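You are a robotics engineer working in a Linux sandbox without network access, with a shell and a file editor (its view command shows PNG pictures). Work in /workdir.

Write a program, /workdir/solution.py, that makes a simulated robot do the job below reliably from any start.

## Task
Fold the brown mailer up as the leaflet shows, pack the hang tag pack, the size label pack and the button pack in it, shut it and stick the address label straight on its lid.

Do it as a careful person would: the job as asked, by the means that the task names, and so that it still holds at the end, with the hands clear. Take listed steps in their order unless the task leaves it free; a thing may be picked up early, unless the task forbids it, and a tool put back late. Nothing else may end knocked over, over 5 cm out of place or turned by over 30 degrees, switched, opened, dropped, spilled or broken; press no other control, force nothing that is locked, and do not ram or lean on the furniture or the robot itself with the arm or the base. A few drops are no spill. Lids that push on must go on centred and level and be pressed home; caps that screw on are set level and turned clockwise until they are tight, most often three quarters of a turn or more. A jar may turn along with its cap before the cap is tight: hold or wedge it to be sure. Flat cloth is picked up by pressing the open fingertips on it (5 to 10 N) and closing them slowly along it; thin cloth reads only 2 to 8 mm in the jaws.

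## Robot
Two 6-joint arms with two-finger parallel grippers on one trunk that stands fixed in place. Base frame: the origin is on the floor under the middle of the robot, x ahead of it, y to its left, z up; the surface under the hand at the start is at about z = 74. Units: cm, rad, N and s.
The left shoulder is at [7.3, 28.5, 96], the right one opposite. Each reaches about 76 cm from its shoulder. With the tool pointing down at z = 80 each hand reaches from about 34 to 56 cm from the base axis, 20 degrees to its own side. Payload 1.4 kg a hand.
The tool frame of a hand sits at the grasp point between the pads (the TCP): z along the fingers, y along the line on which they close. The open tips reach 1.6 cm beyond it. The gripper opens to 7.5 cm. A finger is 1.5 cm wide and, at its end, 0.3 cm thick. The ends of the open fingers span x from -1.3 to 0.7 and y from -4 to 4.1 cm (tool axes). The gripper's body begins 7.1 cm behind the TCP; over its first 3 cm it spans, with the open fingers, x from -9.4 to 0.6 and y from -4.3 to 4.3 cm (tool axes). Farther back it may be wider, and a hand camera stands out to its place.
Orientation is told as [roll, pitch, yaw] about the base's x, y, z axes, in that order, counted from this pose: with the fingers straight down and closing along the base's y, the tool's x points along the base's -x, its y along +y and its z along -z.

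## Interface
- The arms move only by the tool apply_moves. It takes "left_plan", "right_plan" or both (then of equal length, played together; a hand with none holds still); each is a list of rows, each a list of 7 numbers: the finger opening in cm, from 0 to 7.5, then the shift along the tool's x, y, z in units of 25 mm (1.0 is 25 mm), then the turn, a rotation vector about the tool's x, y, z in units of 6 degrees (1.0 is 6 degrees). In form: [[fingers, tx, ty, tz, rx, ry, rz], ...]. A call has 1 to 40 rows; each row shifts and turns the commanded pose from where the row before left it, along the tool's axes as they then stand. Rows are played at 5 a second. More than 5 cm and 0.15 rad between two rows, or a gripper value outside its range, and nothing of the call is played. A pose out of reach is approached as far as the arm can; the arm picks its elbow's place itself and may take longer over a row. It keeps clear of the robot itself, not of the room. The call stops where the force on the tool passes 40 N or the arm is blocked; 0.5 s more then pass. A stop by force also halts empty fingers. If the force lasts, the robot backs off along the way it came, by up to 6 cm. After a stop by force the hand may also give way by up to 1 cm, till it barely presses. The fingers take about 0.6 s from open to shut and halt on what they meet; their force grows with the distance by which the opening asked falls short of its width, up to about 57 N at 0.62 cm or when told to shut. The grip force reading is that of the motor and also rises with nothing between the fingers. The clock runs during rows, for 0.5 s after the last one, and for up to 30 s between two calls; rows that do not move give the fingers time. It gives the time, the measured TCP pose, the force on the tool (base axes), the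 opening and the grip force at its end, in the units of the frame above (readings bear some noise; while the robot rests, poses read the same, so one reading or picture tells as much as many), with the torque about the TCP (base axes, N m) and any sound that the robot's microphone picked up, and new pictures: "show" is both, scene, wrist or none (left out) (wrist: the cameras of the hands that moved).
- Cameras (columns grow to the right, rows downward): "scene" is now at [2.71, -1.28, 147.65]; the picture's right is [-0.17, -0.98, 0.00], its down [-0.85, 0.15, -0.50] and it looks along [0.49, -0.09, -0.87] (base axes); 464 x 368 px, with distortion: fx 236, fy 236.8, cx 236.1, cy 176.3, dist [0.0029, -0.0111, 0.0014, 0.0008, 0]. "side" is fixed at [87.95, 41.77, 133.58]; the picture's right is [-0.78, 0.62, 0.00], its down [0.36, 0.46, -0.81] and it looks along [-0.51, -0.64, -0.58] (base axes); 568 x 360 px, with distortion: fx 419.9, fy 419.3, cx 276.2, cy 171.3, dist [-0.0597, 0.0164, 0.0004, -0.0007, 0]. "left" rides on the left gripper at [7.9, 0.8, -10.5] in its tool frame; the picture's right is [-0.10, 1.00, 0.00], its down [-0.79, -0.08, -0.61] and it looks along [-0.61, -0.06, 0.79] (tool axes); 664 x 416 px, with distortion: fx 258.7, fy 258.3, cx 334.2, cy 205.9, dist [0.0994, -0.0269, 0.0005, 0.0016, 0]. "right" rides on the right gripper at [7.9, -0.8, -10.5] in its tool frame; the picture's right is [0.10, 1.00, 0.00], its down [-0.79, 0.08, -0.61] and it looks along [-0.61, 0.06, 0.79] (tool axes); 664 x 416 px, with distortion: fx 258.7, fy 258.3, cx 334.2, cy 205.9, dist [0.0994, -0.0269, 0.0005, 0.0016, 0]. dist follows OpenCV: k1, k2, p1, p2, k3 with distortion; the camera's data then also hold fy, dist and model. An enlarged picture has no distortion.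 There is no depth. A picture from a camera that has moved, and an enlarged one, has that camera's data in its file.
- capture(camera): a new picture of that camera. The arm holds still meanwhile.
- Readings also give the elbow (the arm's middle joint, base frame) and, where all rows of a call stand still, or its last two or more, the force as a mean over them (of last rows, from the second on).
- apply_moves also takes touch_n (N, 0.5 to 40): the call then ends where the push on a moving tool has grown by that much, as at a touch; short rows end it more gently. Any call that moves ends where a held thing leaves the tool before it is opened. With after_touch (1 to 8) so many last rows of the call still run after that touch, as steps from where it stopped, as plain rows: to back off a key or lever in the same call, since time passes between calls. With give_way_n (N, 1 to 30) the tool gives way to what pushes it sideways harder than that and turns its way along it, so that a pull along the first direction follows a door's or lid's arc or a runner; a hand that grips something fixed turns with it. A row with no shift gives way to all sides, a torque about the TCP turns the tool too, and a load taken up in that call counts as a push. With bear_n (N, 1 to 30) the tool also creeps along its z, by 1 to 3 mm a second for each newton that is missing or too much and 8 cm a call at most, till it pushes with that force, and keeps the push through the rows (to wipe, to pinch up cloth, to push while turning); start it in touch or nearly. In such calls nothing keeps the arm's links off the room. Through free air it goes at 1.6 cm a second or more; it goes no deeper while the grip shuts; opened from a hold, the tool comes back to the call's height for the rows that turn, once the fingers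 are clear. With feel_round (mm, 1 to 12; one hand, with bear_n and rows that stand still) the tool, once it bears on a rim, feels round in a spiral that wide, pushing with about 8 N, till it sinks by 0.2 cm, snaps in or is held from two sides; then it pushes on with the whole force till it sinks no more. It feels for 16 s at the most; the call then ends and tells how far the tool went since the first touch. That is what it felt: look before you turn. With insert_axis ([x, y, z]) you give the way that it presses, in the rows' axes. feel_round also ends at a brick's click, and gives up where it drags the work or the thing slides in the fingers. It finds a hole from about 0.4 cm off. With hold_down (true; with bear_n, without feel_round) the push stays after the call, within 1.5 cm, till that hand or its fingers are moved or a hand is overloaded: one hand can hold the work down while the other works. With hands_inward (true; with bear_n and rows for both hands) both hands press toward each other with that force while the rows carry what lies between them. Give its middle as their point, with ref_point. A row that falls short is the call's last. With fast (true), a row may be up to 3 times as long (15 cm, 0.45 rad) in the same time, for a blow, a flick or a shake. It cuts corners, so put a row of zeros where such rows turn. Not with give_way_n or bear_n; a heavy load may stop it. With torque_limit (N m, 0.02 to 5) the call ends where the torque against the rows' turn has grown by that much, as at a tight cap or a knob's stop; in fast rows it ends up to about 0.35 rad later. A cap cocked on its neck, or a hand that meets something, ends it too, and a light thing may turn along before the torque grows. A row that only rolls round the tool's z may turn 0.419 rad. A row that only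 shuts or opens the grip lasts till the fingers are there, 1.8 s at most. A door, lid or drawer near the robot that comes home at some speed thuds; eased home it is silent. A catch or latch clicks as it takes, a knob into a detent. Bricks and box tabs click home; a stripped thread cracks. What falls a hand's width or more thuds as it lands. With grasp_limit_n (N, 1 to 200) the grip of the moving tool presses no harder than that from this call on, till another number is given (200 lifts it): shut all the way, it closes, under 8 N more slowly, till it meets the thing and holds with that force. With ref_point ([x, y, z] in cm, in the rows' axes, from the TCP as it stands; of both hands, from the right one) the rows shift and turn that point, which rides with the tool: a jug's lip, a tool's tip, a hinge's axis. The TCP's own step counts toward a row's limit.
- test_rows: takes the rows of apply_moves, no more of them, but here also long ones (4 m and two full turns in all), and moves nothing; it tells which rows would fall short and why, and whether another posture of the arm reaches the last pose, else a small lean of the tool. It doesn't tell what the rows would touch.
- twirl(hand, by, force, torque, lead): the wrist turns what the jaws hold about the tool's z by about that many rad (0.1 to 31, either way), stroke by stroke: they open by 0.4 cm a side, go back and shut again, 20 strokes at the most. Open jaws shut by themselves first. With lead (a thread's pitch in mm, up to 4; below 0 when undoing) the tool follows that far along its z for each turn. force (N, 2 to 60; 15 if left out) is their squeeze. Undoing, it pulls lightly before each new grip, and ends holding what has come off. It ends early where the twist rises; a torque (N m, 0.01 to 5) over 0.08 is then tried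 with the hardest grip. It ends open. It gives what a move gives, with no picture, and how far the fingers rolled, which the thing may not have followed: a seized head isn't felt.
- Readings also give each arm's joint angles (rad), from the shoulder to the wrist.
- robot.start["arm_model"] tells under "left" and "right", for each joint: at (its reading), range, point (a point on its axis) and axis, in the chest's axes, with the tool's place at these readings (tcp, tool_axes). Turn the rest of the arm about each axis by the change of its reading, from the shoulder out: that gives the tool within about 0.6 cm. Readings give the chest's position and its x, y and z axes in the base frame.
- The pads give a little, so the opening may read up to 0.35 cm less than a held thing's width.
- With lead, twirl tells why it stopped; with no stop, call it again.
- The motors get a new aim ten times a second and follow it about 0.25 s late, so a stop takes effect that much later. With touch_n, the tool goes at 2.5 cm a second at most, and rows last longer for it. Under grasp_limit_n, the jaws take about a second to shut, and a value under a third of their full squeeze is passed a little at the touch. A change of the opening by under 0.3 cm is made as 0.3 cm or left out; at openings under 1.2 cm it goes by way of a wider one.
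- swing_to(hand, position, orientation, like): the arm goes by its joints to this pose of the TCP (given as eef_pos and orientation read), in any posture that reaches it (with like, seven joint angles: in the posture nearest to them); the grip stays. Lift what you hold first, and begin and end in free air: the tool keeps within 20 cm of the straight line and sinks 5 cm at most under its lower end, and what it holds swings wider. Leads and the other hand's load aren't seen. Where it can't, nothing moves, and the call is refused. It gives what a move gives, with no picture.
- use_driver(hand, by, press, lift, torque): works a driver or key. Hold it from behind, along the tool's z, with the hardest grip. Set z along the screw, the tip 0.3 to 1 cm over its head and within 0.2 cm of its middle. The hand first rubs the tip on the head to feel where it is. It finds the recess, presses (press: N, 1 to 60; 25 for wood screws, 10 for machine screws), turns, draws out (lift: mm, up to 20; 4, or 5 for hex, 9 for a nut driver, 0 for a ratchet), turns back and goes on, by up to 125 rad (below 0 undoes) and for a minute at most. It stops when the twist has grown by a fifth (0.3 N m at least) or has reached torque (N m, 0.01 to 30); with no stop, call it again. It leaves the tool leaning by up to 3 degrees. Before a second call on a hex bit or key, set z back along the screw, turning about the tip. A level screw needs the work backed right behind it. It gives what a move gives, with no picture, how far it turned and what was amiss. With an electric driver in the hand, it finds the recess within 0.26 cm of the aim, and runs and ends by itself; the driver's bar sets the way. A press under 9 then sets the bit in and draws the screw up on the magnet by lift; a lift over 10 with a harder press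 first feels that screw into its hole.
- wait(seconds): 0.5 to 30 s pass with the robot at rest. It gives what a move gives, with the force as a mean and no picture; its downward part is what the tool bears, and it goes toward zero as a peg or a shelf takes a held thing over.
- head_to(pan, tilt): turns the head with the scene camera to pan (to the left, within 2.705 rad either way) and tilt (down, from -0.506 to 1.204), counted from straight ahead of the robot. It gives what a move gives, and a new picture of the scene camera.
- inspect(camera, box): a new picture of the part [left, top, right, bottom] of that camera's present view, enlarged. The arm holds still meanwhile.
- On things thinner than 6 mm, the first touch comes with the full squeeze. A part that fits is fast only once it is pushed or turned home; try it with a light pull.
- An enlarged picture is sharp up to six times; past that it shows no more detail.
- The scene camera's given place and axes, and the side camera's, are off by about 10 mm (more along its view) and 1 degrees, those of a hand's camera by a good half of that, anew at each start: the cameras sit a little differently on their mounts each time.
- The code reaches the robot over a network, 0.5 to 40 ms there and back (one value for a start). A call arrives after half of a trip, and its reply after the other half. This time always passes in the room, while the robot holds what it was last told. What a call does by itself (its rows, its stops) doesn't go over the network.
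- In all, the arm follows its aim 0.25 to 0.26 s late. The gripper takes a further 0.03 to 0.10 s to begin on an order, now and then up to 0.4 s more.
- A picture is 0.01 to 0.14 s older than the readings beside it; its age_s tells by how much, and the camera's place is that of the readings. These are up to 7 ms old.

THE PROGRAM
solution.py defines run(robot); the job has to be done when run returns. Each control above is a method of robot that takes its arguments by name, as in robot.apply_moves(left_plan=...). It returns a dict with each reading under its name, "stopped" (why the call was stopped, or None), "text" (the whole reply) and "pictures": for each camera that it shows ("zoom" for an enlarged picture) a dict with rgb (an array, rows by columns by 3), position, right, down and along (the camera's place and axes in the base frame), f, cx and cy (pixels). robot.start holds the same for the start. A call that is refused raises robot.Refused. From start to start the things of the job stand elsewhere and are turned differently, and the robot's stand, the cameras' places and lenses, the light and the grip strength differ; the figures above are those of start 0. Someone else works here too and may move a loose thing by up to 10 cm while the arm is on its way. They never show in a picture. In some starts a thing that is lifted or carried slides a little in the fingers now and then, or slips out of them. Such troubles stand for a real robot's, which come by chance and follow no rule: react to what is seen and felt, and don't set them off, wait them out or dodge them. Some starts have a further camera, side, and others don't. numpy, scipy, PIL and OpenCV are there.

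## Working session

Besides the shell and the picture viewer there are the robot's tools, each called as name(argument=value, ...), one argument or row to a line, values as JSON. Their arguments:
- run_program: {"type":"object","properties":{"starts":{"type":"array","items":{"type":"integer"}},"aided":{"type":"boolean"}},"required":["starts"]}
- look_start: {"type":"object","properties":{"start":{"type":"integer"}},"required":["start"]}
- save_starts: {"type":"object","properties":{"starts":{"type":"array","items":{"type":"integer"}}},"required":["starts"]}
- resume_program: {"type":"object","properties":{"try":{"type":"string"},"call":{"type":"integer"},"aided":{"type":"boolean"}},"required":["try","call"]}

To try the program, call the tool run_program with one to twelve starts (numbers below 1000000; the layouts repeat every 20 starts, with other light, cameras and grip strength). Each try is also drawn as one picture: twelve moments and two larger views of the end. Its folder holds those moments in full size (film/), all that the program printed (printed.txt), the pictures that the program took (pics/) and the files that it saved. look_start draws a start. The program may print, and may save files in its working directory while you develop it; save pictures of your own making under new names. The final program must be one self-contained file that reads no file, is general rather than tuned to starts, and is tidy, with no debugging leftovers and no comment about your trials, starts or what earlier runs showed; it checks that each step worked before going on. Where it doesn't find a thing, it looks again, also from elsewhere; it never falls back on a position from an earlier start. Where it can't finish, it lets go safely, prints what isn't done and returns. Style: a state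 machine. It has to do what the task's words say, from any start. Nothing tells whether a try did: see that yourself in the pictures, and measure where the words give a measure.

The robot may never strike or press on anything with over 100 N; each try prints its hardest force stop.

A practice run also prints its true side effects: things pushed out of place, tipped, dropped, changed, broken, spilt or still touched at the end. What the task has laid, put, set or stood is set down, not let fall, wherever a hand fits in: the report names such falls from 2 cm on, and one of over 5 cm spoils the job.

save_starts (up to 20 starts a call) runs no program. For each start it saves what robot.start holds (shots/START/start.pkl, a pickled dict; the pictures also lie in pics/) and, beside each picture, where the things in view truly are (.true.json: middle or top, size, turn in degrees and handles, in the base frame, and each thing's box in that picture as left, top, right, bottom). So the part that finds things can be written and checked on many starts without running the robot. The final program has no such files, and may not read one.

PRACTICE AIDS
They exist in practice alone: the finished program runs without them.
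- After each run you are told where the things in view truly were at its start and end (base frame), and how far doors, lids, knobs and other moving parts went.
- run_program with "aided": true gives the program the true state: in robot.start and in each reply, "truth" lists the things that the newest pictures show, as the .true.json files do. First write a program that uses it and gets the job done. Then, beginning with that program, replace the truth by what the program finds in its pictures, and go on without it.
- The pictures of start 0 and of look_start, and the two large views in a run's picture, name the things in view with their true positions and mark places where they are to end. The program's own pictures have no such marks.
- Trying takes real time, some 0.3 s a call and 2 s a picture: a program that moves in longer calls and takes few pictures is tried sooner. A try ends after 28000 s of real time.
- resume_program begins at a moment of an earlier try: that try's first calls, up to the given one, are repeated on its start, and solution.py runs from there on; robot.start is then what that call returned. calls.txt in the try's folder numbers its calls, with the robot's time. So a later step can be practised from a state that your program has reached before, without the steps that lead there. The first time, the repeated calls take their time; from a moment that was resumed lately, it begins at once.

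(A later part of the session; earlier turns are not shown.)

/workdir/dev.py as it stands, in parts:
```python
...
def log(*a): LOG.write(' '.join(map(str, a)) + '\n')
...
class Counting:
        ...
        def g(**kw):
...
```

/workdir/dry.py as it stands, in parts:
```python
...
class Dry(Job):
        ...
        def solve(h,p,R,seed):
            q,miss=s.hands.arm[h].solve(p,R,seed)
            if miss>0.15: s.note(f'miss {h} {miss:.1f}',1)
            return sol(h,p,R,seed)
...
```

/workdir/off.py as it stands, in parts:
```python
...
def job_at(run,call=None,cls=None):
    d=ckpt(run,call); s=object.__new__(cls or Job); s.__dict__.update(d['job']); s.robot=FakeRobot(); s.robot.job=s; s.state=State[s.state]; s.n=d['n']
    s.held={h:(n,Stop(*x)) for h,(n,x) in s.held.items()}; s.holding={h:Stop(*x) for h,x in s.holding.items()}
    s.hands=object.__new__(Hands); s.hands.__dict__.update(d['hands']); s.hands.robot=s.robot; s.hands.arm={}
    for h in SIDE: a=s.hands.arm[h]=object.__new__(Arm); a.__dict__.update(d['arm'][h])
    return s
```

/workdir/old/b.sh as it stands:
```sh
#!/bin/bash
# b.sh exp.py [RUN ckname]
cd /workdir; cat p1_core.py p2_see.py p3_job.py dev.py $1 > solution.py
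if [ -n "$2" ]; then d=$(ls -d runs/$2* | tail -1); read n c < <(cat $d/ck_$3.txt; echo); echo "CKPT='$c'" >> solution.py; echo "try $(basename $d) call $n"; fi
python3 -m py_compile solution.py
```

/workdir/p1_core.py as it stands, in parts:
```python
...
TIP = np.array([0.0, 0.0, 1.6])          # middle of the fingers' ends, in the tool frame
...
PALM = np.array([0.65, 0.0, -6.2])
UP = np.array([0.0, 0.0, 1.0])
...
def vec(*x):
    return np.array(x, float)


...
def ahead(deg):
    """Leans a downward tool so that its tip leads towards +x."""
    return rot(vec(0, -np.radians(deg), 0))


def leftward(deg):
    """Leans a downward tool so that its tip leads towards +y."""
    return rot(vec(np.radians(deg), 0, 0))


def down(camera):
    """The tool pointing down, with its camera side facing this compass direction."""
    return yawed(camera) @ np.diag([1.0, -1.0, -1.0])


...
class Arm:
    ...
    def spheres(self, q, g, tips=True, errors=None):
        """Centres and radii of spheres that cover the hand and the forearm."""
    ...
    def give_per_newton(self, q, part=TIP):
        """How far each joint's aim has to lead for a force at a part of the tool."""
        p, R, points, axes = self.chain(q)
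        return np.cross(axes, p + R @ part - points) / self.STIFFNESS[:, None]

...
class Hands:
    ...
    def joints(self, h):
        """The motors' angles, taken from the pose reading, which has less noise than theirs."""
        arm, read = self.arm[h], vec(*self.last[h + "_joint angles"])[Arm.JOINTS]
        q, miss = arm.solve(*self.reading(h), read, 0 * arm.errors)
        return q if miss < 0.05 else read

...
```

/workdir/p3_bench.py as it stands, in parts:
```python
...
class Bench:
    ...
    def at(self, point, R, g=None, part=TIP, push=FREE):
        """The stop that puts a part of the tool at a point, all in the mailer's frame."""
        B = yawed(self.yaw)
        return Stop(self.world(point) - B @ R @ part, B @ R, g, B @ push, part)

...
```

```bash
cd /workdir && cat > t.py <<'E'
from off import *
def gap(s,qr,ql,gr=1.3):
    A=s.hands.arm; a,ra=A['right'].spheres(qr,gr,errors=0*A['right'].errors); b,rb=A['left'].spheres(ql,0,errors=0*A['left'].errors)
    G=np.linalg.norm(a[:,None]-b,axis=2)-ra[:,None]-rb; i,j=np.unravel_index(G.argmin(),G.shape); return G.min(),i,j,(b[j]-a[i])
def aim(s,h,stop):
    A=s.hands.arm[h]; q=A.solve(stop.p,stop.R,s.hands.want[h])[0]; return q+A.give_per_newton(q,stop.part)@stop.push
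for run in [f'128_start{k}' for k in (143,144,145,146,148,149,150,152,154,155,157,158)]+['129_start158']:
    n=[int(l.split()[1]) for l in open(f'runs/{run}/log.txt') if 'roll_wall right' in l][0]; s=job_at(run,n); ql=s.hands.want['left']+s.hands.give['left']; o=[]
    for roll,f in ((0,4),(7.5,4),(7.5,28)):
        R0=ahead(46)@down(180); palm=vec(2.7,-8.45,1.9)+R0@(PALM-TIP)
        st=s.at(palm,leftward(-roll)@R0,1.3,PALM,-f*UP); g=gap(s,aim(s,'right',st),ql); o.append(f'{g[0]:.1f}({g[1]},{g[2]})')
    print(run,s.centre[:2].round(1),'%.0f'%s.yaw,*o,g[3].round(1),'| actual left',f"{gap(s,aim(s,'right',s.at(palm,leftward(-7.5)@R0,1.3,PALM,-4*UP)),s.hands.joints('left'))[0]:.1f}")
E
python3 t.py
```

```text
128_start143 [38.3 -3.3] -3 8.7(24,3) 7.1(24,3) 7.3(24,3) [ 5.1 11.6 -1.2] | actual left 5.1
128_start144 [40.2 -4. ] -4 8.8(2,3) 7.5(24,3) 7.6(24,3) [ 6.  11.5 -1.6] | actual left 5.9
128_start145 [40.6 -3.4] -3 8.4(2,3) 7.4(2,3) 8.5(24,3) [ 7.  11.7 -2.6] | actual left 6.7
128_start146 [40.5 -4.5] -1 8.9(2,3) 7.6(24,6) 9.0(24,3) [ 8.  11.7 -2.5] | actual left 6.7
128_start148 [38.3 -4.7] -4 8.7(24,3) 7.1(24,3) 7.4(24,3) [ 5.9 11.3 -1.4] | actual left 5.3
128_start149 [40.1 -3.7] -3 7.3(24,3) 5.7(24,3) 6.1(24,3) [ 4.  10.8 -0.1] | actual left 3.8
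128_start150 [40.3 -3.6] -3 8.8(2,3) 7.4(24,6) 8.7(24,6) [ 2.3 15.6  2. ] | actual left 6.3
128_start152 [38.5 -3.1] -3 7.7(2,3) 6.6(24,6) 7.1(24,3) [ 6.3 10.7 -1.9] | actual left 5.3
128_start154 [38.4 -4.7] -3 8.8(2,3) 7.2(24,6) 8.4(24,3) [ 7.1 11.6 -2.2] | actual left 6.1
128_start155 [38.7 -4.5] -2 8.4(2,3) 7.4(2,3) 8.8(24,6) [ 0.8 15.8  2.7] | actual left 6.6
128_start157 [38.7 -2.6] -4 7.4(2,3) 6.4(24,6) 6.8(24,3) [ 6.7 10.  -2.1] | actual left 5.2
128_start158 [39.8 -3.6] -3 7.9(2,3) 6.7(24,6) 7.1(24,3) [ 6.1 10.8 -1.7] | actual left 5.5
129_start158 [39.8 -4.2] -2 8.5(2,3) 7.5(24,6) 7.8(24,3) [ 6.  11.6 -1.9] | actual left 5.8
```

```bash
cd /workdir; ls; wc -l p*.py; cat b.sh; cat xfull.py
```

```text
Z.pkl
__pycache__
aid.py
b.sh
bounds.py
chk.py
ck2.py
clr.py
clr2.py
design.py
dev.py
dry.py
e1.py
e2.py
e3.py
e4.py
e5.py
e6.py
ed.py
gen.py
geom.py
kin.py
lg.py
lg2.py
lib.py
mk.sh
mon.py
off.py
old
outl.pkl
p1_core.py
p2_see.py
p2b_track.py
p3_bench.py
p4_fold.py
p5_job.py
pics
poses.py
runs
s12.py
shots
sil.py
sl.sh
solution.py
start0
t.py
t1.py
t10.py
t11.py
t12.py
t13.py
t14.py
t15.py
t16.py
t17.py
t18.py
t19.py
t2.py
t20.py
t21.py
t22.py
t23.py
t3.py
t4.py
t5.py
t6.py
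t7.py
t8.py
t9.py
tab.py
topv.py
v
v0.py
v1.py
x.py
x2.py
x_flat.py
x_gather.py
x_roll.py
xfull.py
xp.py
   380 p1_core.py
   404 p2_see.py
   195 p2b_track.py
   293 p3_bench.py
   482 p4_fold.py
   583 p5_job.py
     1 poses.py
  2338 total
#!/bin/bash
# b.sh exp.py [RUN call]...
cd /workdir; cat p1_core.py p2_see.py p2b_track.py p3_bench.py p4_fold.py p5_job.py dev.py aid.py $1 > solution.py; shift
echo "CKPT=[]" >> solution.py
while [ -n "$1" ]; do d=$(ls -d runs/$1* | tail -1); read n st c < <(grep "^$2 " $d/ck.txt | tail -1); echo "CKPT+=['$c']" >> solution.py; echo "try $(basename $d) call $n $st"; shift 2; done
python3 -m py_compile solution.py
TESTROWS = 0
def run(robot): checked_run(robot)
```

```bash
cd /workdir; cat p1_core.py
```

```text
"""Fold a roll-end mailer, put three packs in it, shut it and stick the address label on its lid.

Lengths are in cm and angles in degrees, except for joint angles and rotation vectors (rad).
The mailer's own frame has its origin on the table under the middle of the base, u towards the
back wall, v to the left and z up.
"""
import re
from collections import Counter
from enum import Enum
from itertools import product
from typing import NamedTuple

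import cv2
import numpy as np
from scipy.spatial import cKDTree
from scipy.spatial.transform import Rotation

TABLE = 74.0
PLATFORM_FRONT, PLATFORM_TOP = 15.5, 86.3        # the robot's own shoulder platform
SIDE = {"left": 1, "right": -1}
OTHER = {"left": "right", "right": "left"}
TIP = np.array([0.0, 0.0, 1.6])          # middle of the fingers' ends, in the tool frame
CORNER = np.array([0.6, 0.0, 1.6])       # their corner on the camera's side, where the fingers are straight
PALM = np.array([0.65, 0.0, -6.2])
UP = np.array([0.0, 0.0, 1.0])
FREE = np.zeros(3)


class Trouble(Exception):
    """A step did not work."""


# ---------------------------------------------------------------- geometry

def vec(*x):
    return np.array(x, float)


def unit(v):
    return np.asarray(v, float) / np.linalg.norm(v)


def rot(w):
    return cv2.Rodrigues(np.asarray(w, float))[0]


def rotvec(R):
    return Rotation.from_matrix(R).as_rotvec()


def cos_sin(deg):
    return np.cos(np.radians(deg)), np.sin(np.radians(deg))


def wrap(deg, period=360.0):
    return (deg + period / 2) % period - period / 2


def yawed(deg):
    return rot(vec(0, 0, np.radians(deg)))


def ahead(deg):
    """Leans a downward tool so that its tip leads towards +x."""
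    return rot(vec(0, -np.radians(deg), 0))


def leftward(deg):
    """Leans a downward tool so that its tip leads towards +y."""
    return rot(vec(np.radians(deg), 0, 0))


def down(camera):
    """The tool pointing down, with its camera side facing this compass direction."""
    return yawed(camera) @ np.diag([1.0, -1.0, -1.0])


def tool(h, forward, inward, camera):
    """A tool attitude told for the left hand and mirrored for the right one; inward leans the tip towards the other hand."""
    return ahead(forward) @ leftward(-SIDE[h] * inward) @ down(SIDE[h] * camera)


def block(centre, yaw, size, spacing=np.inf):
    """The corners of an upright block, or a grid of points that fills it."""
    grid = np.meshgrid(*[np.linspace(-s / 2, s / 2, int(s / spacing) + 2) for s in size])
    return centre + np.stack(grid, -1).reshape(-1, 3) @ yawed(yaw).T


def slopes(f, x, step):
    """A function's value and its derivatives, by central differences."""
    return f(x), np.stack([(f(x + d) - f(x - d)) / (2 * d.sum()) for d in np.diag(step)], 1)


def robust_fit(linearised, start, spread, scales, noise=0.4):
    """Gauss-Newton with a shrinking outlier scale and a Gaussian prior round the start."""
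    x = np.array(start, float)
    prior = np.diag(1 / np.asarray(spread, float) ** 2)
    for scale in scales:
        e, J = linearised(x)
        w = 1 / (1 + (e / scale) ** 2) ** 2 / max(noise, 2 * scale) ** 2
        x -= np.linalg.solve(J.T @ (J * w[:, None]) + prior, J.T @ (w * e) + prior @ (x - start))
    return x


def through_pose(residual, pose_of, x):
    """Linearises a residual that depends on x only by way of a camera pose."""
    p, R = pose_of(x)
    e, by_pose = slopes(lambda d: residual(p + d[:3], rot(d[3:]) @ R), np.zeros(6), [0.06] * 3 + [0.002] * 3)
    moved = [pose_of(x + d) for d in np.eye(len(x)) * 1e-4]
    return e, by_pose @ np.array([np.r_[p1 - p, (R1 @ R.T)[[2, 0, 1], [1, 2, 0]]] for p1, R1 in moved]).T / 1e-4


# ---------------------------------------------------------------- arms

class Arm:
    """One arm's kinematics, with the errors between its motors' readings and its true pose.

    errors: six joint offsets, sag of elbow and wrist, scale of two wrist joints, a shift and a tilt
    of the whole arm, and the shift and turn of the hand camera on its mount.
    """
    JOINTS = [0, 1, 3, 4, 5, 6]
    STRAIGHTEST = 0.6                    # with a straighter elbow the tool's place and force are poorly known
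    STIFFNESS = vec(7000, 7500, 7500, 1400, 1100, 1100)      # N cm / rad
    SPREAD = np.r_[np.radians([1.5, 1.0, 1.0, 3.5, 3.5, 3.5, 0.12, 0.25, 0.5, 0.4]), [3.0] * 3, np.radians([1.0] * 2),
                   [0.5] * 3, np.radians([1.2] * 3)]
    USUAL = np.r_[np.radians([0, 0, 0, 0, 0, 0, 0.45, -0.25]), np.zeros(13)]
    # Spheres (x, y, z, radius) that cover a finger, tip first, and the rest of the hand.
    FINGER = np.array([(0, 0.1, 1.1, 0.55), (-0.7, 0.3, -0.4, 1.1), (-0.3, 0.8, -2.5, 1.0), (-2.8, 0.8, -2.5, 1.1),
                       (-0.5, 1.4, -5.3, 1.4), (-4.2, 1.4, -5.2, 1.5), (-8, 1.4, -6.4, 1.5)])
    HAND = np.array([(-1, 3, -8, 1.8), (-1, -3, -8, 1.8), (-7.6, 3, -8, 1.8), (-7.6, -3, -8, 1.8), (-4.4, 0, -9.5, 3.1),
                     (-4.4, 0, -13, 3.1), (-4.4, 0, -16.6, 3.6), (-8.3, 0, -10, 1.5), (8.6, 0, -11.6, 2.1), (4, 0, -11.8, 0.8)])

    def __init__(self, model, chest):
        self.zero = vec(*model["at"])[self.JOINTS]
        self.limits = np.array(model["range"], float)[self.JOINTS]
        self.points = np.array(model["point"], float)[self.JOINTS] + chest
        self.axes = np.array([unit(model["axis"][j]) for j in self.JOINTS])
        self.tcp = vec(*model["tcp"]) + chest
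        self.tool = Rotation.from_matrix(np.array(model["tool_axes"]).T).as_matrix()
        self.errors = np.zeros(len(self.SPREAD))

    def chain(self, q):
        """Tool place and axes, and each joint's point and axis, for an arm without errors."""
        R, t, points, axes = np.eye(3), np.zeros(3), [], []
        for point, axis, angle in zip(self.points, self.axes, q - self.zero):
            points.append(R @ point + t)
            axes.append(R @ axis)
            R = R @ rot(axis * angle)
            t = points[-1] - R @ point
        return R @ self.tcp + t, R @ self.tool, np.array(points), np.array(axes)

    def bend(self, q, errors):
        """What the true joint angles have over the motors' ones."""
        p, R, points, axes = self.chain(q)
        masses = np.array([(points[2] + points[3]) / 2, points[3], points[4], p + R @ vec(-4, 0, -11)])
        load = [np.cross(masses[j - 2:] - points[j], -UP) @ axes[j] @ vec(0.1, 0.04, 0.04, 0.08)[j - 2:] for j in (2, 3)]
        wrist = errors[7] * load[1] + errors[8] * (q[3] - 0.6)
        return errors[:6] + vec(0, 0, errors[6] * load[0], wrist, errors[9] * (q[4] - 1.57), 0)

    def true_chain(self, q, errors):
        p, R, points, axes = self.chain(q + self.bend(q, errors) if errors.any() else q)
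        tilt = rot(np.r_[errors[13:15], 0])
        shift = errors[10:13] + self.points[0] - tilt @ self.points[0]
        return tilt @ p + shift, tilt @ R, points @ tilt.T + shift, axes @ tilt.T

    def true_pose(self, q, errors=None):
        return self.true_chain(q, self.errors if errors is None else errors)[:2]

    def drift(self):
        """How far the wrist truly is from where the robot reckons it, with the hand over the middle of the table."""
        q = self.solve(vec(36, self.points[0, 1] / 4, TABLE), ahead(15) @ down(180), vec(0, 0.5, 1.3, 1, 1.57, 0))[0]
        return self.true_chain(q, self.errors)[2][3] - self.chain(q)[2][3]

    def spheres(self, q, g, tips=True, errors=None):
        """Centres and radii of spheres that cover the hand and the forearm."""
        p, R, points, axes = self.true_chain(q, self.errors if errors is None else errors)
        finger = self.FINGER[0 if tips else 3:] + (0, g / 2, 0, 0)
        hand = np.vstack([self.HAND, finger, finger * (1, -1, 1, 1)])
        motor = p + R @ self.HAND[6, :3] - 6.5 * axes[4]
        forearm = np.linspace(points[3], points[2], 5)
        return np.vstack([p + hand[:, :3] @ R.T, motor, forearm]), np.r_[hand[:, 3], 3.6, 4.6, [3.8] * 4]

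    def platform_room(self, q):
        """How far the robot reckons an aim to be from its own platform; it holds back one that comes within a centimetre."""
        centres, radii = self.spheres(q, 7.5, errors=0 * self.errors)
        return (np.maximum(centres[:, 0] - PLATFORM_FRONT, centres[:, 2] - PLATFORM_TOP) - radii).min()

    def give_per_newton(self, q, part=TIP):
        """How far each joint's aim has to lead for a force at a part of the tool."""
        p, R, points, axes = self.chain(q)
        return np.cross(axes, p + R @ part - points) / self.STIFFNESS[:, None]

    def solve(self, p, R, seed, errors=None):
        """Motor angles that put the true tool at a pose, and by how far they miss it (cm)."""
        best = None
        for q in (seed, vec(*seed[:3], 0.5, 1.57, 1.2), vec(*seed[:3], 0.5, 1.57, -1.2)):
            for _ in range(40):
                here, turned, points, axes = self.true_chain(q, self.errors if errors is None else errors)
                miss = np.r_[p - here, 20 * rotvec(R @ turned.T)]
                if np.linalg.norm(miss) < 0.005:
                    return q, 0.0
                J = np.r_[np.cross(axes, here - points).T, 20 * axes.T]
                dq = np.linalg.solve(J.T @ J + np.eye(6), J.T @ miss)
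                q = np.clip(q + dq / max(1, np.abs(dq).max() / 0.4), *self.limits.T)
            if best is None or np.linalg.norm(miss) < best[1] - 0.1:
                best = q, np.linalg.norm(miss)
        return best


class Stop(NamedTuple):
    """A true tool pose with the fingers' opening and the force (N) that a part of it is to exert there. None keeps either."""
    p: np.ndarray
    R: np.ndarray
    g: float = None
    push: np.ndarray = FREE
    part: np.ndarray = TIP


class Hands:
    """Moves both tools through stops. The joints are springs: aim = where a hand should be + give, which makes its push."""

    def __init__(self, robot):
        self.robot, self.last = robot, robot.start
        self.arm = {h: Arm(robot.start["arm_model"][h], vec(*robot.start["chest position"])) for h in SIDE}
        self.opening = {h: min(7.5, self.last[h + "_grip_width"]) for h in SIDE}
        self.want, self.give, self.sent, self.clicks, self.moved_last = {}, {}, {}, 0, "right"
        for h in SIDE:
            self.resync(h)

    def resync(self, h):
        self.want[h], self.give[h], self.sent[h] = self.joints(h), np.zeros(6), self.reading(h)

    def settle(self, h):
        """Counts on from where the hand has got to, under the strain that it now has."""
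        q = self.joints(h)
        self.want[h], self.give[h] = q, self.want[h] + self.give[h] - q

    def joints(self, h):
        """The motors' angles, taken from the pose reading, which has less noise than theirs."""
        arm, read = self.arm[h], vec(*self.last[h + "_joint angles"])[Arm.JOINTS]
        q, miss = arm.solve(*self.reading(h), read, 0 * arm.errors)
        return q if miss < 0.05 else read

    def reading(self, h):
        turn = Rotation.from_euler("xyz", self.last[h + "_orientation"]).as_matrix()
        return vec(*self.last[h + "_eef_pos"]), turn @ down(180)

    def pose(self, h):
        return self.arm[h].true_pose(self.joints(h))

    def goal(self, h):
        return self.arm[h].true_pose(self.want[h])

    def width(self, h):
        return self.last[h + "_grip_width"]

    def force(self, h):
        """The force that the tip exerts, by how far the joints give."""
        q = self.joints(h)
        return np.linalg.lstsq(self.arm[h].give_per_newton(q), self.want[h] + self.give[h] - q, rcond=None)[0]

    def leeway(self, h, stop, margin=0.05):
        """How much nearer to the platform a stop might be; far below zero if the joints, less a margin, do not reach it."""
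        arm = self.arm[h]
        q, miss = arm.solve(stop.p, stop.R, self.want[h])
        if miss > 0.05 or min(np.abs(arm.limits - q[:, None]).min(), q[2] - arm.STRAIGHTEST) < margin:
            return -100.0
        return arm.platform_room(q + arm.give_per_newton(q, stop.part) @ stop.push) - 1

    def reaches(self, h, stop, margin=0.05):
        return self.leeway(h, stop, margin) > 0

    def solve(self, h, p, R, seed):
        q, miss = self.arm[h].solve(p, R, seed)
        if miss > 1.0:
            raise Trouble(f"the {h} hand does not reach {np.round(p, 1)}")
        return q

    def move(self, step=2.0, turn=7.0, show="none", options=None, **ways):
        """Straight lines from stop to stop; both hands' lists are played side by side."""
        ways = {h: way if isinstance(way, list) else [way] for h, way in ways.items()}
        tracks = {h: [(self.want[h], self.give[h], self.opening[h])] for h in ways}
        for stops in zip(*ways.values()):
            legs, count = {}, 1
            for h, (p, R, g, push, part) in zip(ways, stops):
                q, give, opening = tracks[h][-1]
                p0, R0 = self.arm[h].true_pose(q)
                more = 0 * give if push is None else self.arm[h].give_per_newton(self.arm[h].solve(p, R, q)[0], part) @ push - give
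                legs[h] = p0, R0, p - p0, rotvec(R0.T @ R), give, more, opening if g is None else g
                need = max(np.linalg.norm(p - p0) / step, np.degrees(np.linalg.norm(legs[h][3])) / turn, abs(more).max() / 0.03)
                count = max(count, int(np.ceil(need - 0.05)))
            for h, (p0, R0, shift, swing, give, more, g) in legs.items():
                for k in np.arange(1, count + 1) / count:
                    tracks[h].append((self.solve(h, p0 + k * shift, R0 @ rot(k * swing), tracks[h][-1][0]), give + k * more, g))
        return self.play(tracks, show, options)

    def swing(self, h, route, g):
        """Goes through free air by the joints, from one set of motor angles to the next."""
        self.play({h: [(self.want[h], self.give[h], g)] + [(q, np.zeros(6), g) for q in route]})
        self.anchor(h)

    def anchor(self, h):
        """Tells the robot a free hand's aim in absolute terms, since it shifts the aim of a hand that was held back."""
        p, R = self.arm[h].chain(self.want[h])[:2]
        try:
            self.last = self.robot.swing_to(hand=h, position=p.tolist(), like=np.insert(self.want[h], 2, 0).tolist(),
                                            orientation=Rotation.from_matrix(R @ down(180).T).as_euler("xyz").tolist())
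        except self.robot.Refused:
            return
        self.sent[h] = p, R
        if self.last["stopped"]:
            self.resync(h)

    def play(self, tracks, show="none", options=None):
        """Has lists of (motor angles, give, opening) played.

        Card slipping past a finger ends a call, and so does a row that the robot holds back; the rest is then played anew.
        """
        self.moved_last = next(iter(tracks))
        while len(tracks[self.moved_last]) > 1:
            aims = {h: (self.want[h], self.give[h], self.opening[h]) for h in SIDE}
            rows, poses, heads_for = self.rows(tracks)
            for i in range(0, len(heads_for), 40):
                plans = {h + "_plan": rows[h][i:i + 40] for h in rows}
                self.last = self.robot.apply_moves(show=show if i + 40 >= len(heads_for) else "none", **plans, **(options or {}))
                self.clicks += self.last["text"].count("click")
                short = re.findall(r"(left|right) hand out of reach.*?row (\d+):.*?short by ([\d.]+) cm and ([\d.]+) rad", self.last["text"])
                if self.last["stopped"] or short:
                    break
            else:
                break
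            if self.last["stopped"]:
                for h in SIDE:
                    self.resync(h)
                if "left the tool" not in self.last["stopped"]:
                    raise Trouble(self.last["stopped"])
                point = heads_for[i + int(re.search(r"row (\d+)", self.last["stopped"])[1]) - 1]
                tracks = {h: tracks[h][point:] if h in tracks else [aims[h]] * (heads_for[-1] + 1 - point) for h in SIDE}
            else:
                row = i + int(short[0][1]) - 1
                missing = {h: float(cm) + 20 * float(rad) for h, _, cm, rad in short}
                for h, track in tracks.items():
                    self.cut_short(h, *poses[h][row:row + 2], missing.get(h, 0), track[heads_for[row]])
                if max(missing.values()) > 2.5:
                    raise Trouble(f"the {max(missing, key=missing.get)} hand is held back")
                tracks = {h: track[heads_for[row] + 1:] for h, track in tracks.items()}
            tracks = {h: [(self.want[h], self.give[h], 0)] + track for h, track in tracks.items()}
        return self.last

    def cut_short(self, h, start, end, missing, point):
        """Counts on from the aim at which the robot left a row."""
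        (p, R), (q, self.give[h], self.opening[h]) = start, point
        shift, turn = end[0] - p, rotvec(R.T @ end[1])
        done = max(0, 1 - missing / (np.linalg.norm(shift) + 20 * np.linalg.norm(turn) + 1e-6))
        self.sent[h] = p + done * shift, R @ rot(done * turn)
        self.want[h] = self.arm[h].solve(*self.sent[h], q + self.give[h], 0 * self.arm[h].errors)[0] - self.give[h]

    def rows(self, tracks):
        """For each hand the rows and the aims between them, and for each row the point of the tracks that it heads for."""
        rows, poses, heads_for = {h: [] for h in tracks}, {h: [self.sent[h]] for h in tracks}, []
        for i in range(1, len(tracks[self.moved_last])):
            for count in range(1, 200):
                legs = {h: self.leg(h, track[i - 1], track[i], count) for h, track in tracks.items()}
                if all(np.linalg.norm(row[1:4]) < 1.7 and np.linalg.norm(row[4:]) < 1.4 for leg, _ in legs.values() for row in leg):
                    break
            heads_for += [i] * count
            for h, (leg, aims) in legs.items():
                rows[h] += leg
                poses[h] += aims
                self.sent[h], (self.want[h], self.give[h], self.opening[h]) = aims[-1], tracks[h][i]
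        return rows, poses, heads_for

    def leg(self, h, start, end, count):
        aims = [self.arm[h].chain(q)[:2] for q in np.linspace(start[0] + start[1], end[0] + end[1], count + 1)[1:]]
        return [np.r_[end[2], R0.T @ (p - p0) / 2.5, np.degrees(rotvec(R0.T @ R)) / 6].tolist()
                for (p0, R0), (p, R) in zip([self.sent[h]] + aims, aims)], aims

    def rest(self, h, g=None, rows=2, show="none", options=None):
        """Stands still, to work the fingers or to let the arm settle."""
        return self.play({h: [(self.want[h], self.give[h], self.opening[h] if g is None else g)] * (rows + 1)}, show, options)
```

```bash
cd /workdir; cat p3_bench.py
```

```text
# ---------------------------------------------------------------- the bench

PARKED = {h: Stop(vec(25, 31 * s, TABLE + 26), down(180)) for h, s in SIDE.items()}
LOOKOUT = {h: Stop(vec(29, 20 * s - 4, TABLE + 24), yawed(-58 * s) @ ahead(28) @ down(180), 7.5) for h, s in SIDE.items()}
PACK_LOOKS = [Stop(vec(x, y, TABLE + 24), ahead(lean) @ down(180), 7.5) for x, y, lean in ((27, -28, 0), (36, -24, 25), (30, -6, 15))]
LABEL_LOOKS = [Stop(vec(x, y, TABLE + 22), ahead(20) @ down(180), 7.5) for x, y in ((38, 24), (30, 14))]
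IN_SIDE_WALL = {"front ear": 89.5, "back ear": 89.5, "outer": 89.5, "top": 82, "inner": 98}
# Looks at the flat blank that calibrate the left hand: tip x, y, z from the blank, lean ahead, lean inward, camera side.
CALIBRATION_LOOKS = [
    (-4, -2, 14, 15, 45, 240), (0, 4, 16, -20, 45, 240), (-6, -3, 10, 0, -5, 220), (0, 4, 10, 35, -15, 220),
    (0, 9, 12, 5, 45, 150), (-4, 6, 13, 40, 20, 130), (-7, 6, 13, 15, -10, 90), (10, 7, 11, 35, 15, 70),
    (3, 9, 15, 35, 10, 60), (-1, 9, 13, 0, 30, 50)]


def blank_gap(pose, points):
    """The least distance from the flat blank at (x, y, yaw) to these points."""
    local = (points - vec(*pose[:2], 0)) @ yawed(pose[2])
    return sample(OUTLINE, (local[:, :2] + GRID_ORIGIN) * GRID).min() if len(points) else np.inf


class Bench:
    """What is known of the things on the table, how they are found, and how the hands get about among them."""

    def __init__(self, robot):
        self.robot = robot
        self.hands = Hands(robot)
        self.white, self.mount, self.head_errors = {}, {}, np.zeros(6)
        self.centre, self.yaw = None, 0.0                # the mailer's frame
        self.folds = {name: 0.0 for name in PANELS}
        self.last_seen = None                            # both, as the last look found them
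        self.packs = {}                                  # those on the table, by name: (centre, yaw)
        self.label = None                                # on the feeder: (centre, direction from the free end to the far one)
        self.held = {}                                   # by hand: a thing's name, and the stop at which it was taken
        self.holding = {}                                # the stop of a hand that stays on the box while the other one works
        self.table_front, self.wall, self.leaflet = 0.0, -100.0, np.zeros((0, 3))

    # ---- frames

    def world(self, point):
        return self.centre + np.asarray(point, float) @ yawed(self.yaw).T

    def local(self, point):
        return (point - self.centre) @ yawed(self.yaw)

    def at(self, point, R, g=None, part=TIP, push=FREE):
        """The stop that puts a part of the tool at a point, all in the mailer's frame."""
        B = yawed(self.yaw)
        return Stop(self.world(point) - B @ R @ part, B @ R, g, B @ push, part)

    def where(self, h, part=TIP):
        p, R = self.hands.pose(h)
        return self.local(p + R @ part)

    def frame(self, panel, folds):
        """A panel's turn and shift from the flat blank, with some creases at other angles than now."""
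        return panel_frames({**self.folds, **folds})[panel]

    def work_place(self):
        """Where the hands reach every fold (x, y, yaw), as near as feeder, leaflet and the table's edges allow."""
        dx, dy, _ = (self.hands.arm["left"].drift() + 2 * self.hands.arm["right"].drift()) / 3
        if self.folds["back"] > 30:
            return vec(40.5 + dx, max(dy - 4.5, self.wall + 37.5), 0)
        best = vec(dx + (37.2 if self.folds["left back ear"] > 75 else 35.7), dy - 4, 0)
        fixed = np.vstack([self.feeder_points(), self.leaflet])
        places = product(np.arange(max(31, self.table_front + 7), 43, 0.5), np.arange(max(-9, self.wall + 37), 1, 0.5), [0])
        return vec(*min(places, key=lambda place: np.linalg.norm(place - best) + 10 * max(0, 1.2 - blank_gap(place, fixed))))

    def off_place(self):
        """By how many times its tolerance the mailer is off the work place."""
        off = vec(*self.centre[:2], wrap(self.yaw)) - self.work_place()
        return np.abs(off / (1.0, 1.0, 2.5)).max()

    # ---- getting about

    def feeder_points(self):
        if self.label is None:
            return np.zeros((0, 3))
        centre, yaw = self.label
        feeder = block(centre + yawed(yaw) @ vec(FEEDER_BEHIND, 0, -FEEDER[2] / 2), yaw, FEEDER, 1.5)
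        return np.vstack([feeder, block(centre, yaw, LABEL, 1.5)])

    def pack_points(self, but=None):
        return np.vstack([np.zeros((0, 3))] + [block(*place, PACKS[name].size, 1.2) for name, place in self.packs.items() if name != but])

    def obstacles(self, but=None):
        frames = panel_frames(self.folds)
        mailer = [self.world(points @ frames[name][0].T + frames[name][1]) for name, points in PANEL_POINTS.items() if name != but]
        return cKDTree(np.vstack(mailer + [self.feeder_points(), self.pack_points(but)]))

    def clearance(self, h, postures, g, obstacles, tips=True, load=0.0):
        """A hand's least room in these postures from table, wall, platform, things, feeder and other arm; load is the radius of what it holds."""
        hands, least, feeder = self.hands, np.inf, cKDTree(self.feeder_points())
        others, their_radii = hands.arm[OTHER[h]].spheres(hands.want[OTHER[h]], hands.opening[OTHER[h]])
        for q in postures:
            centres, radii = hands.arm[h].spheres(q, g, tips)
            if load:
                centres, radii = np.vstack([centres, hands.arm[h].true_pose(q)[0]]), np.r_[radii, load]
            x, y, z = centres.T
            gaps = [z - TABLE + 0.5, y - self.wall - 1, np.maximum(x - PLATFORM_FRONT, z - PLATFORM_TOP), obstacles.query(centres)[0] - 0.3,
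                    feeder.query(centres)[0] - 0.3, (np.linalg.norm(centres[:, None] - others, axis=2) - their_radii).min(1) - 1]
            least = np.minimum(least, (gaps - radii).min(1).clip(None, 50))
        return least

    def room_at(self, h, stops, obstacles, tips=False):
        """The least room that a hand has at these stops, or far below zero where it doesn't reach one."""
        hands, least = self.hands, np.inf
        for stop in stops:
            if (least := min(least, hands.leeway(h, stop, 0.1))) < -3:
                return least
        return min(least, *self.clearance(h, [hands.solve(h, stop.p, stop.R, hands.want[h]) for stop in stops], stops[0].g, obstacles, tips))

    def eased(self, h, stop):
        """The stop with the tool leaning as much farther ahead as the arm needs to reach it."""
        point = stop.p + stop.R @ stop.part
        leaning = (stop._replace(p=point - R @ stop.part, R=R) for R in (ahead(lean) @ stop.R for lean in range(0, 40, 5)))
        return next((option for option in leaning if self.hands.reaches(h, option, 0.02)), stop)

    def travel(self, h, stop, load=0.0):
        """Takes a hand through free air to a stop, by the simplest way that has room."""
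        hands, arm, obstacles = self.hands, self.hands.arm[h], self.obstacles()
        g = hands.opening[h] if stop.g is None else stop.g
        start, end = hands.want[h], hands.solve(h, stop.p, stop.R, hands.want[h])
        if np.abs(end - start).max() < 0.01 and g == hands.opening[h]:
            return

        def shifted(q, *shift):
            p, R = arm.true_pose(q)
            return arm.solve(p + shift, R, q)[0]

        def routes():
            yield [end]
            aside = hands.solve(h, *PARKED[h][:2], start)
            for up, back, out in ((5, 0, 0), (10, 3, 0), (6, 6, 0), (6, 2, 8), (16, 5, 0), (10, 8, 10)):
                first, last = (shifted(q, -back, out * SIDE[h], up) for q in (start, end))
                yield from ([first, end], [last, end], [first, last, end], [first, aside, last, end])

        def room(postures):
            return self.clearance(h, postures, max(g, hands.width(h)), obstacles, load=load)

        def room_to_spare(route):
            if any(q[2] < arm.STRAIGHTEST for q in route[:-1]):
                return -np.inf
            legs = [np.linspace(a, b, int(np.abs(b - a).max() / 0.1) + 3)[1:] for a, b in zip([start] + route, route)]
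            return (room(np.vstack(legs)) - enough).min()

        enough, best = np.minimum(2.0, room([start, end]) - 0.2), None
        for route in routes():
            found = room_to_spare(route)
            if best is None or found > best[0] + 0.1:
                best = found, route
            if found >= 0:
                break
        hands.swing(h, best[1], g)
        if np.linalg.norm(hands.pose(h)[0] - stop.p) > 2.5:
            hands.resync(h)
            raise Trouble(f"the {h} hand was held back on its way")

    def move(self, h, stops, **how):
        return self.hands.move(**{h: stops}, **how)

    def steer(self, h, stops):
        """Goes from stop to stop, and pushes the harder the more the hand has lagged so far."""
        more = np.zeros(3)
        for stop in stops:
            self.move(h, stop._replace(push=stop.push + more))
            p, R = self.hands.pose(h)
            more = np.clip(more + 1.3 * (stop.p - p + (stop.R - R) @ stop.part), -6, 6)

    def park(self):
        for h in SIDE:
            self.travel(h, PARKED[h])

    # ---- looking

    def head_view(self, picture):
        view = View(picture, self.white.get("scene"))
        self.white["scene"] = view.white
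        view.p, view.R = head_pose(view, self.head_errors)
        return view

    def overview(self):
        self.hands.last = self.robot.head_to(pan=0.0, tilt=1.05)
        return self.head_view(self.hands.last["pictures"]["scene"])

    def close_up(self, overview, points, border=4):
        pixels = overview.pixels(np.asarray(points))
        low, high = pixels.min(0) - border, pixels.max(0) + border
        half = max((high - low) / overview.size).clip(1 / 6, 1) * overview.size / 2
        middle = np.clip((low + high) / 2, half, overview.size - half)
        box = [int(x) for x in np.r_[middle - half, middle + half]]
        return self.head_view(self.robot.inspect(camera="scene", box=box)["pictures"]["zoom"])

    def hand_view(self, h):
        self.hands.last = self.hands.rest(h, rows=1, show="wrist")
        view, (p, R) = View(self.hands.last["pictures"][h], self.white[h]), self.hands.pose(h)
        place, axes = mounted(self.mount[h], self.hands.arm[h].errors)
        view.p, view.R = p + R @ place, R @ axes
        return view

    def find_blank(self, with_head=False):
        overview = self.overview()
        self.centre, self.yaw, share = search_blank(overview)
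        if share < 0.5:
            raise Trouble("the flat mailer is not in view")
        view = self.close_up(overview, self.world([(u, v, 0) for *_, outline in PANELS.values() for u, v in outline]))
        self.centre, self.yaw, errors, share = fit_blank(view, self.centre, self.yaw, with_head)
        self.head_errors += errors
        return share

    def calibrate_hand(self, h):
        """Fits an arm's errors to what its camera sees of the flat blank; gives the share of the rim that fits."""
        hands, shots = self.hands, []
        middle = np.clip(self.centre, (35, -6, TABLE), (41, 1, TABLE))
        stops = [Stop(middle + vec(x, y * SIDE[h], z) - tool(h, *lean) @ TIP, tool(h, *lean), 7.5) for x, y, z, *lean in CALIBRATION_LOOKS]
        for stop in stops + [LOOKOUT[h]]:
            self.travel(h, stop)
            shots.append((hands.rest(h, show="wrist")["pictures"][h], hands.joints(h)))
        self.white[h] = np.median([View(picture).white for picture, _ in shots], 0)
        shots = [(View(picture, self.white[h]), q) for picture, q in shots]
        p, R = hands.reading(h)
        self.mount[h] = R.T @ (shots[-1][0].p - p), R.T @ shots[-1][0].R
        hands.arm[h].errors, share = fit_arm(hands.arm[h], shots, self.mount[h], hands.width(h), self.centre, self.yaw)
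        self.travel(h, PARKED[h])
        return share

    def find_bounds(self):
        """The table's front edge, the wall at its right edge and the foot of the leaflet."""
        self.table_front, self.wall, self.leaflet = table_bounds(self.overview())

    def spot(self, search, fit, h=None):
        """The first of a search's finds that an exact fit bears out, in the view of a hand or in close-ups from the head."""
        view = self.hand_view(h) if h else self.overview()
        for rough in search(view):
            if found := fit(view if h else self.close_up(view, block(*rough, (14, 14, 2))), *rough):
                return found

    def find_packs(self, names):
        """Looks for these packs with the head, and for those that it misses with the right hand's camera."""
        self.park()
        self.packs = {name: place for name, place in self.packs.items() if name not in names}
        for stop in [None] + PACK_LOOKS:
            for name in [name for name in names if name not in self.packs]:
                if stop:
                    self.travel("right", stop)
                if found := self.spot(lambda view: search_pack(view, name), lambda view, *rough: fit_pack(view, name, *rough), stop and "right"):
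                    self.packs[name] = found

    def find_label(self):
        """Looks for the label on its feeder with the head, and if need be with the left hand's camera."""
        self.park()
        for stop in [None] + LABEL_LOOKS:
            if stop:
                self.travel("left", stop)
            if found := self.spot(search_label, fit_label, stop and "left"):
                self.label = found
                return
        raise Trouble("the label is not in view")

    def locked(self, h):
        return self.folds[h + " outer"] > 80 and self.folds[h + " top"] + self.folds[h + " inner"] > 160

    def loose_creases(self):
        """All creases but those that a finished side wall holds, or that a holding hand hides."""
        fixed = [f"{h} {part}" for h in SIDE if self.locked(h) or h in self.holding for part in IN_SIDE_WALL]
        fixed += ["front", "back"] * any(map(self.locked, SIDE))
        return [name for name in NAMES if name not in fixed]

    def look(self, *changed):
        """Measures the mailer's place and creases with the head and the free hands; the changed creases may stand at any angle.

        Gives the head's view.
        """
        free = [h for h in SIDE if h not in self.holding]
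        for h in free:
            self.travel(h, LOOKOUT[h]._replace(g=None if h in self.held else 7.5))
        guesses = [np.r_[self.centre[:2], self.yaw, [self.folds[name] for name in NAMES]]]
        if self.last_seen is not None and abs(self.last_seen - guesses[0]).max() > 5:
            guesses.append(self.last_seen)
        overview = self.overview()
        extent = np.vstack([Shape(x).corners for x in guesses + [shift_mailer(CardView(overview), guesses[0])]])
        views = [self.close_up(overview, extent, 10)] + [self.hand_view(h) for h in free]
        uncovered = 0.8 if self.holding else 1.0
        x, share = track_mailer(views, guesses, changed)
        if share < 0.8 * uncovered:
            x, share = max((x, share), track_mailer(views, guesses, [*changed, *self.loose_creases()]), key=lambda fit: fit[1])
        if share < 0.55 * uncovered:
            raise Trouble("the mailer is not clearly seen")
        self.last_seen, self.centre, self.yaw, self.folds = x, vec(*x[:2], TABLE), x[2], dict(zip(NAMES, x[3:]))
        for h in filter(self.locked, SIDE):
            self.folds.update({f"{h} {part}": angle for part, angle in IN_SIDE_WALL.items()}, front=89)
        return views[0]
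```

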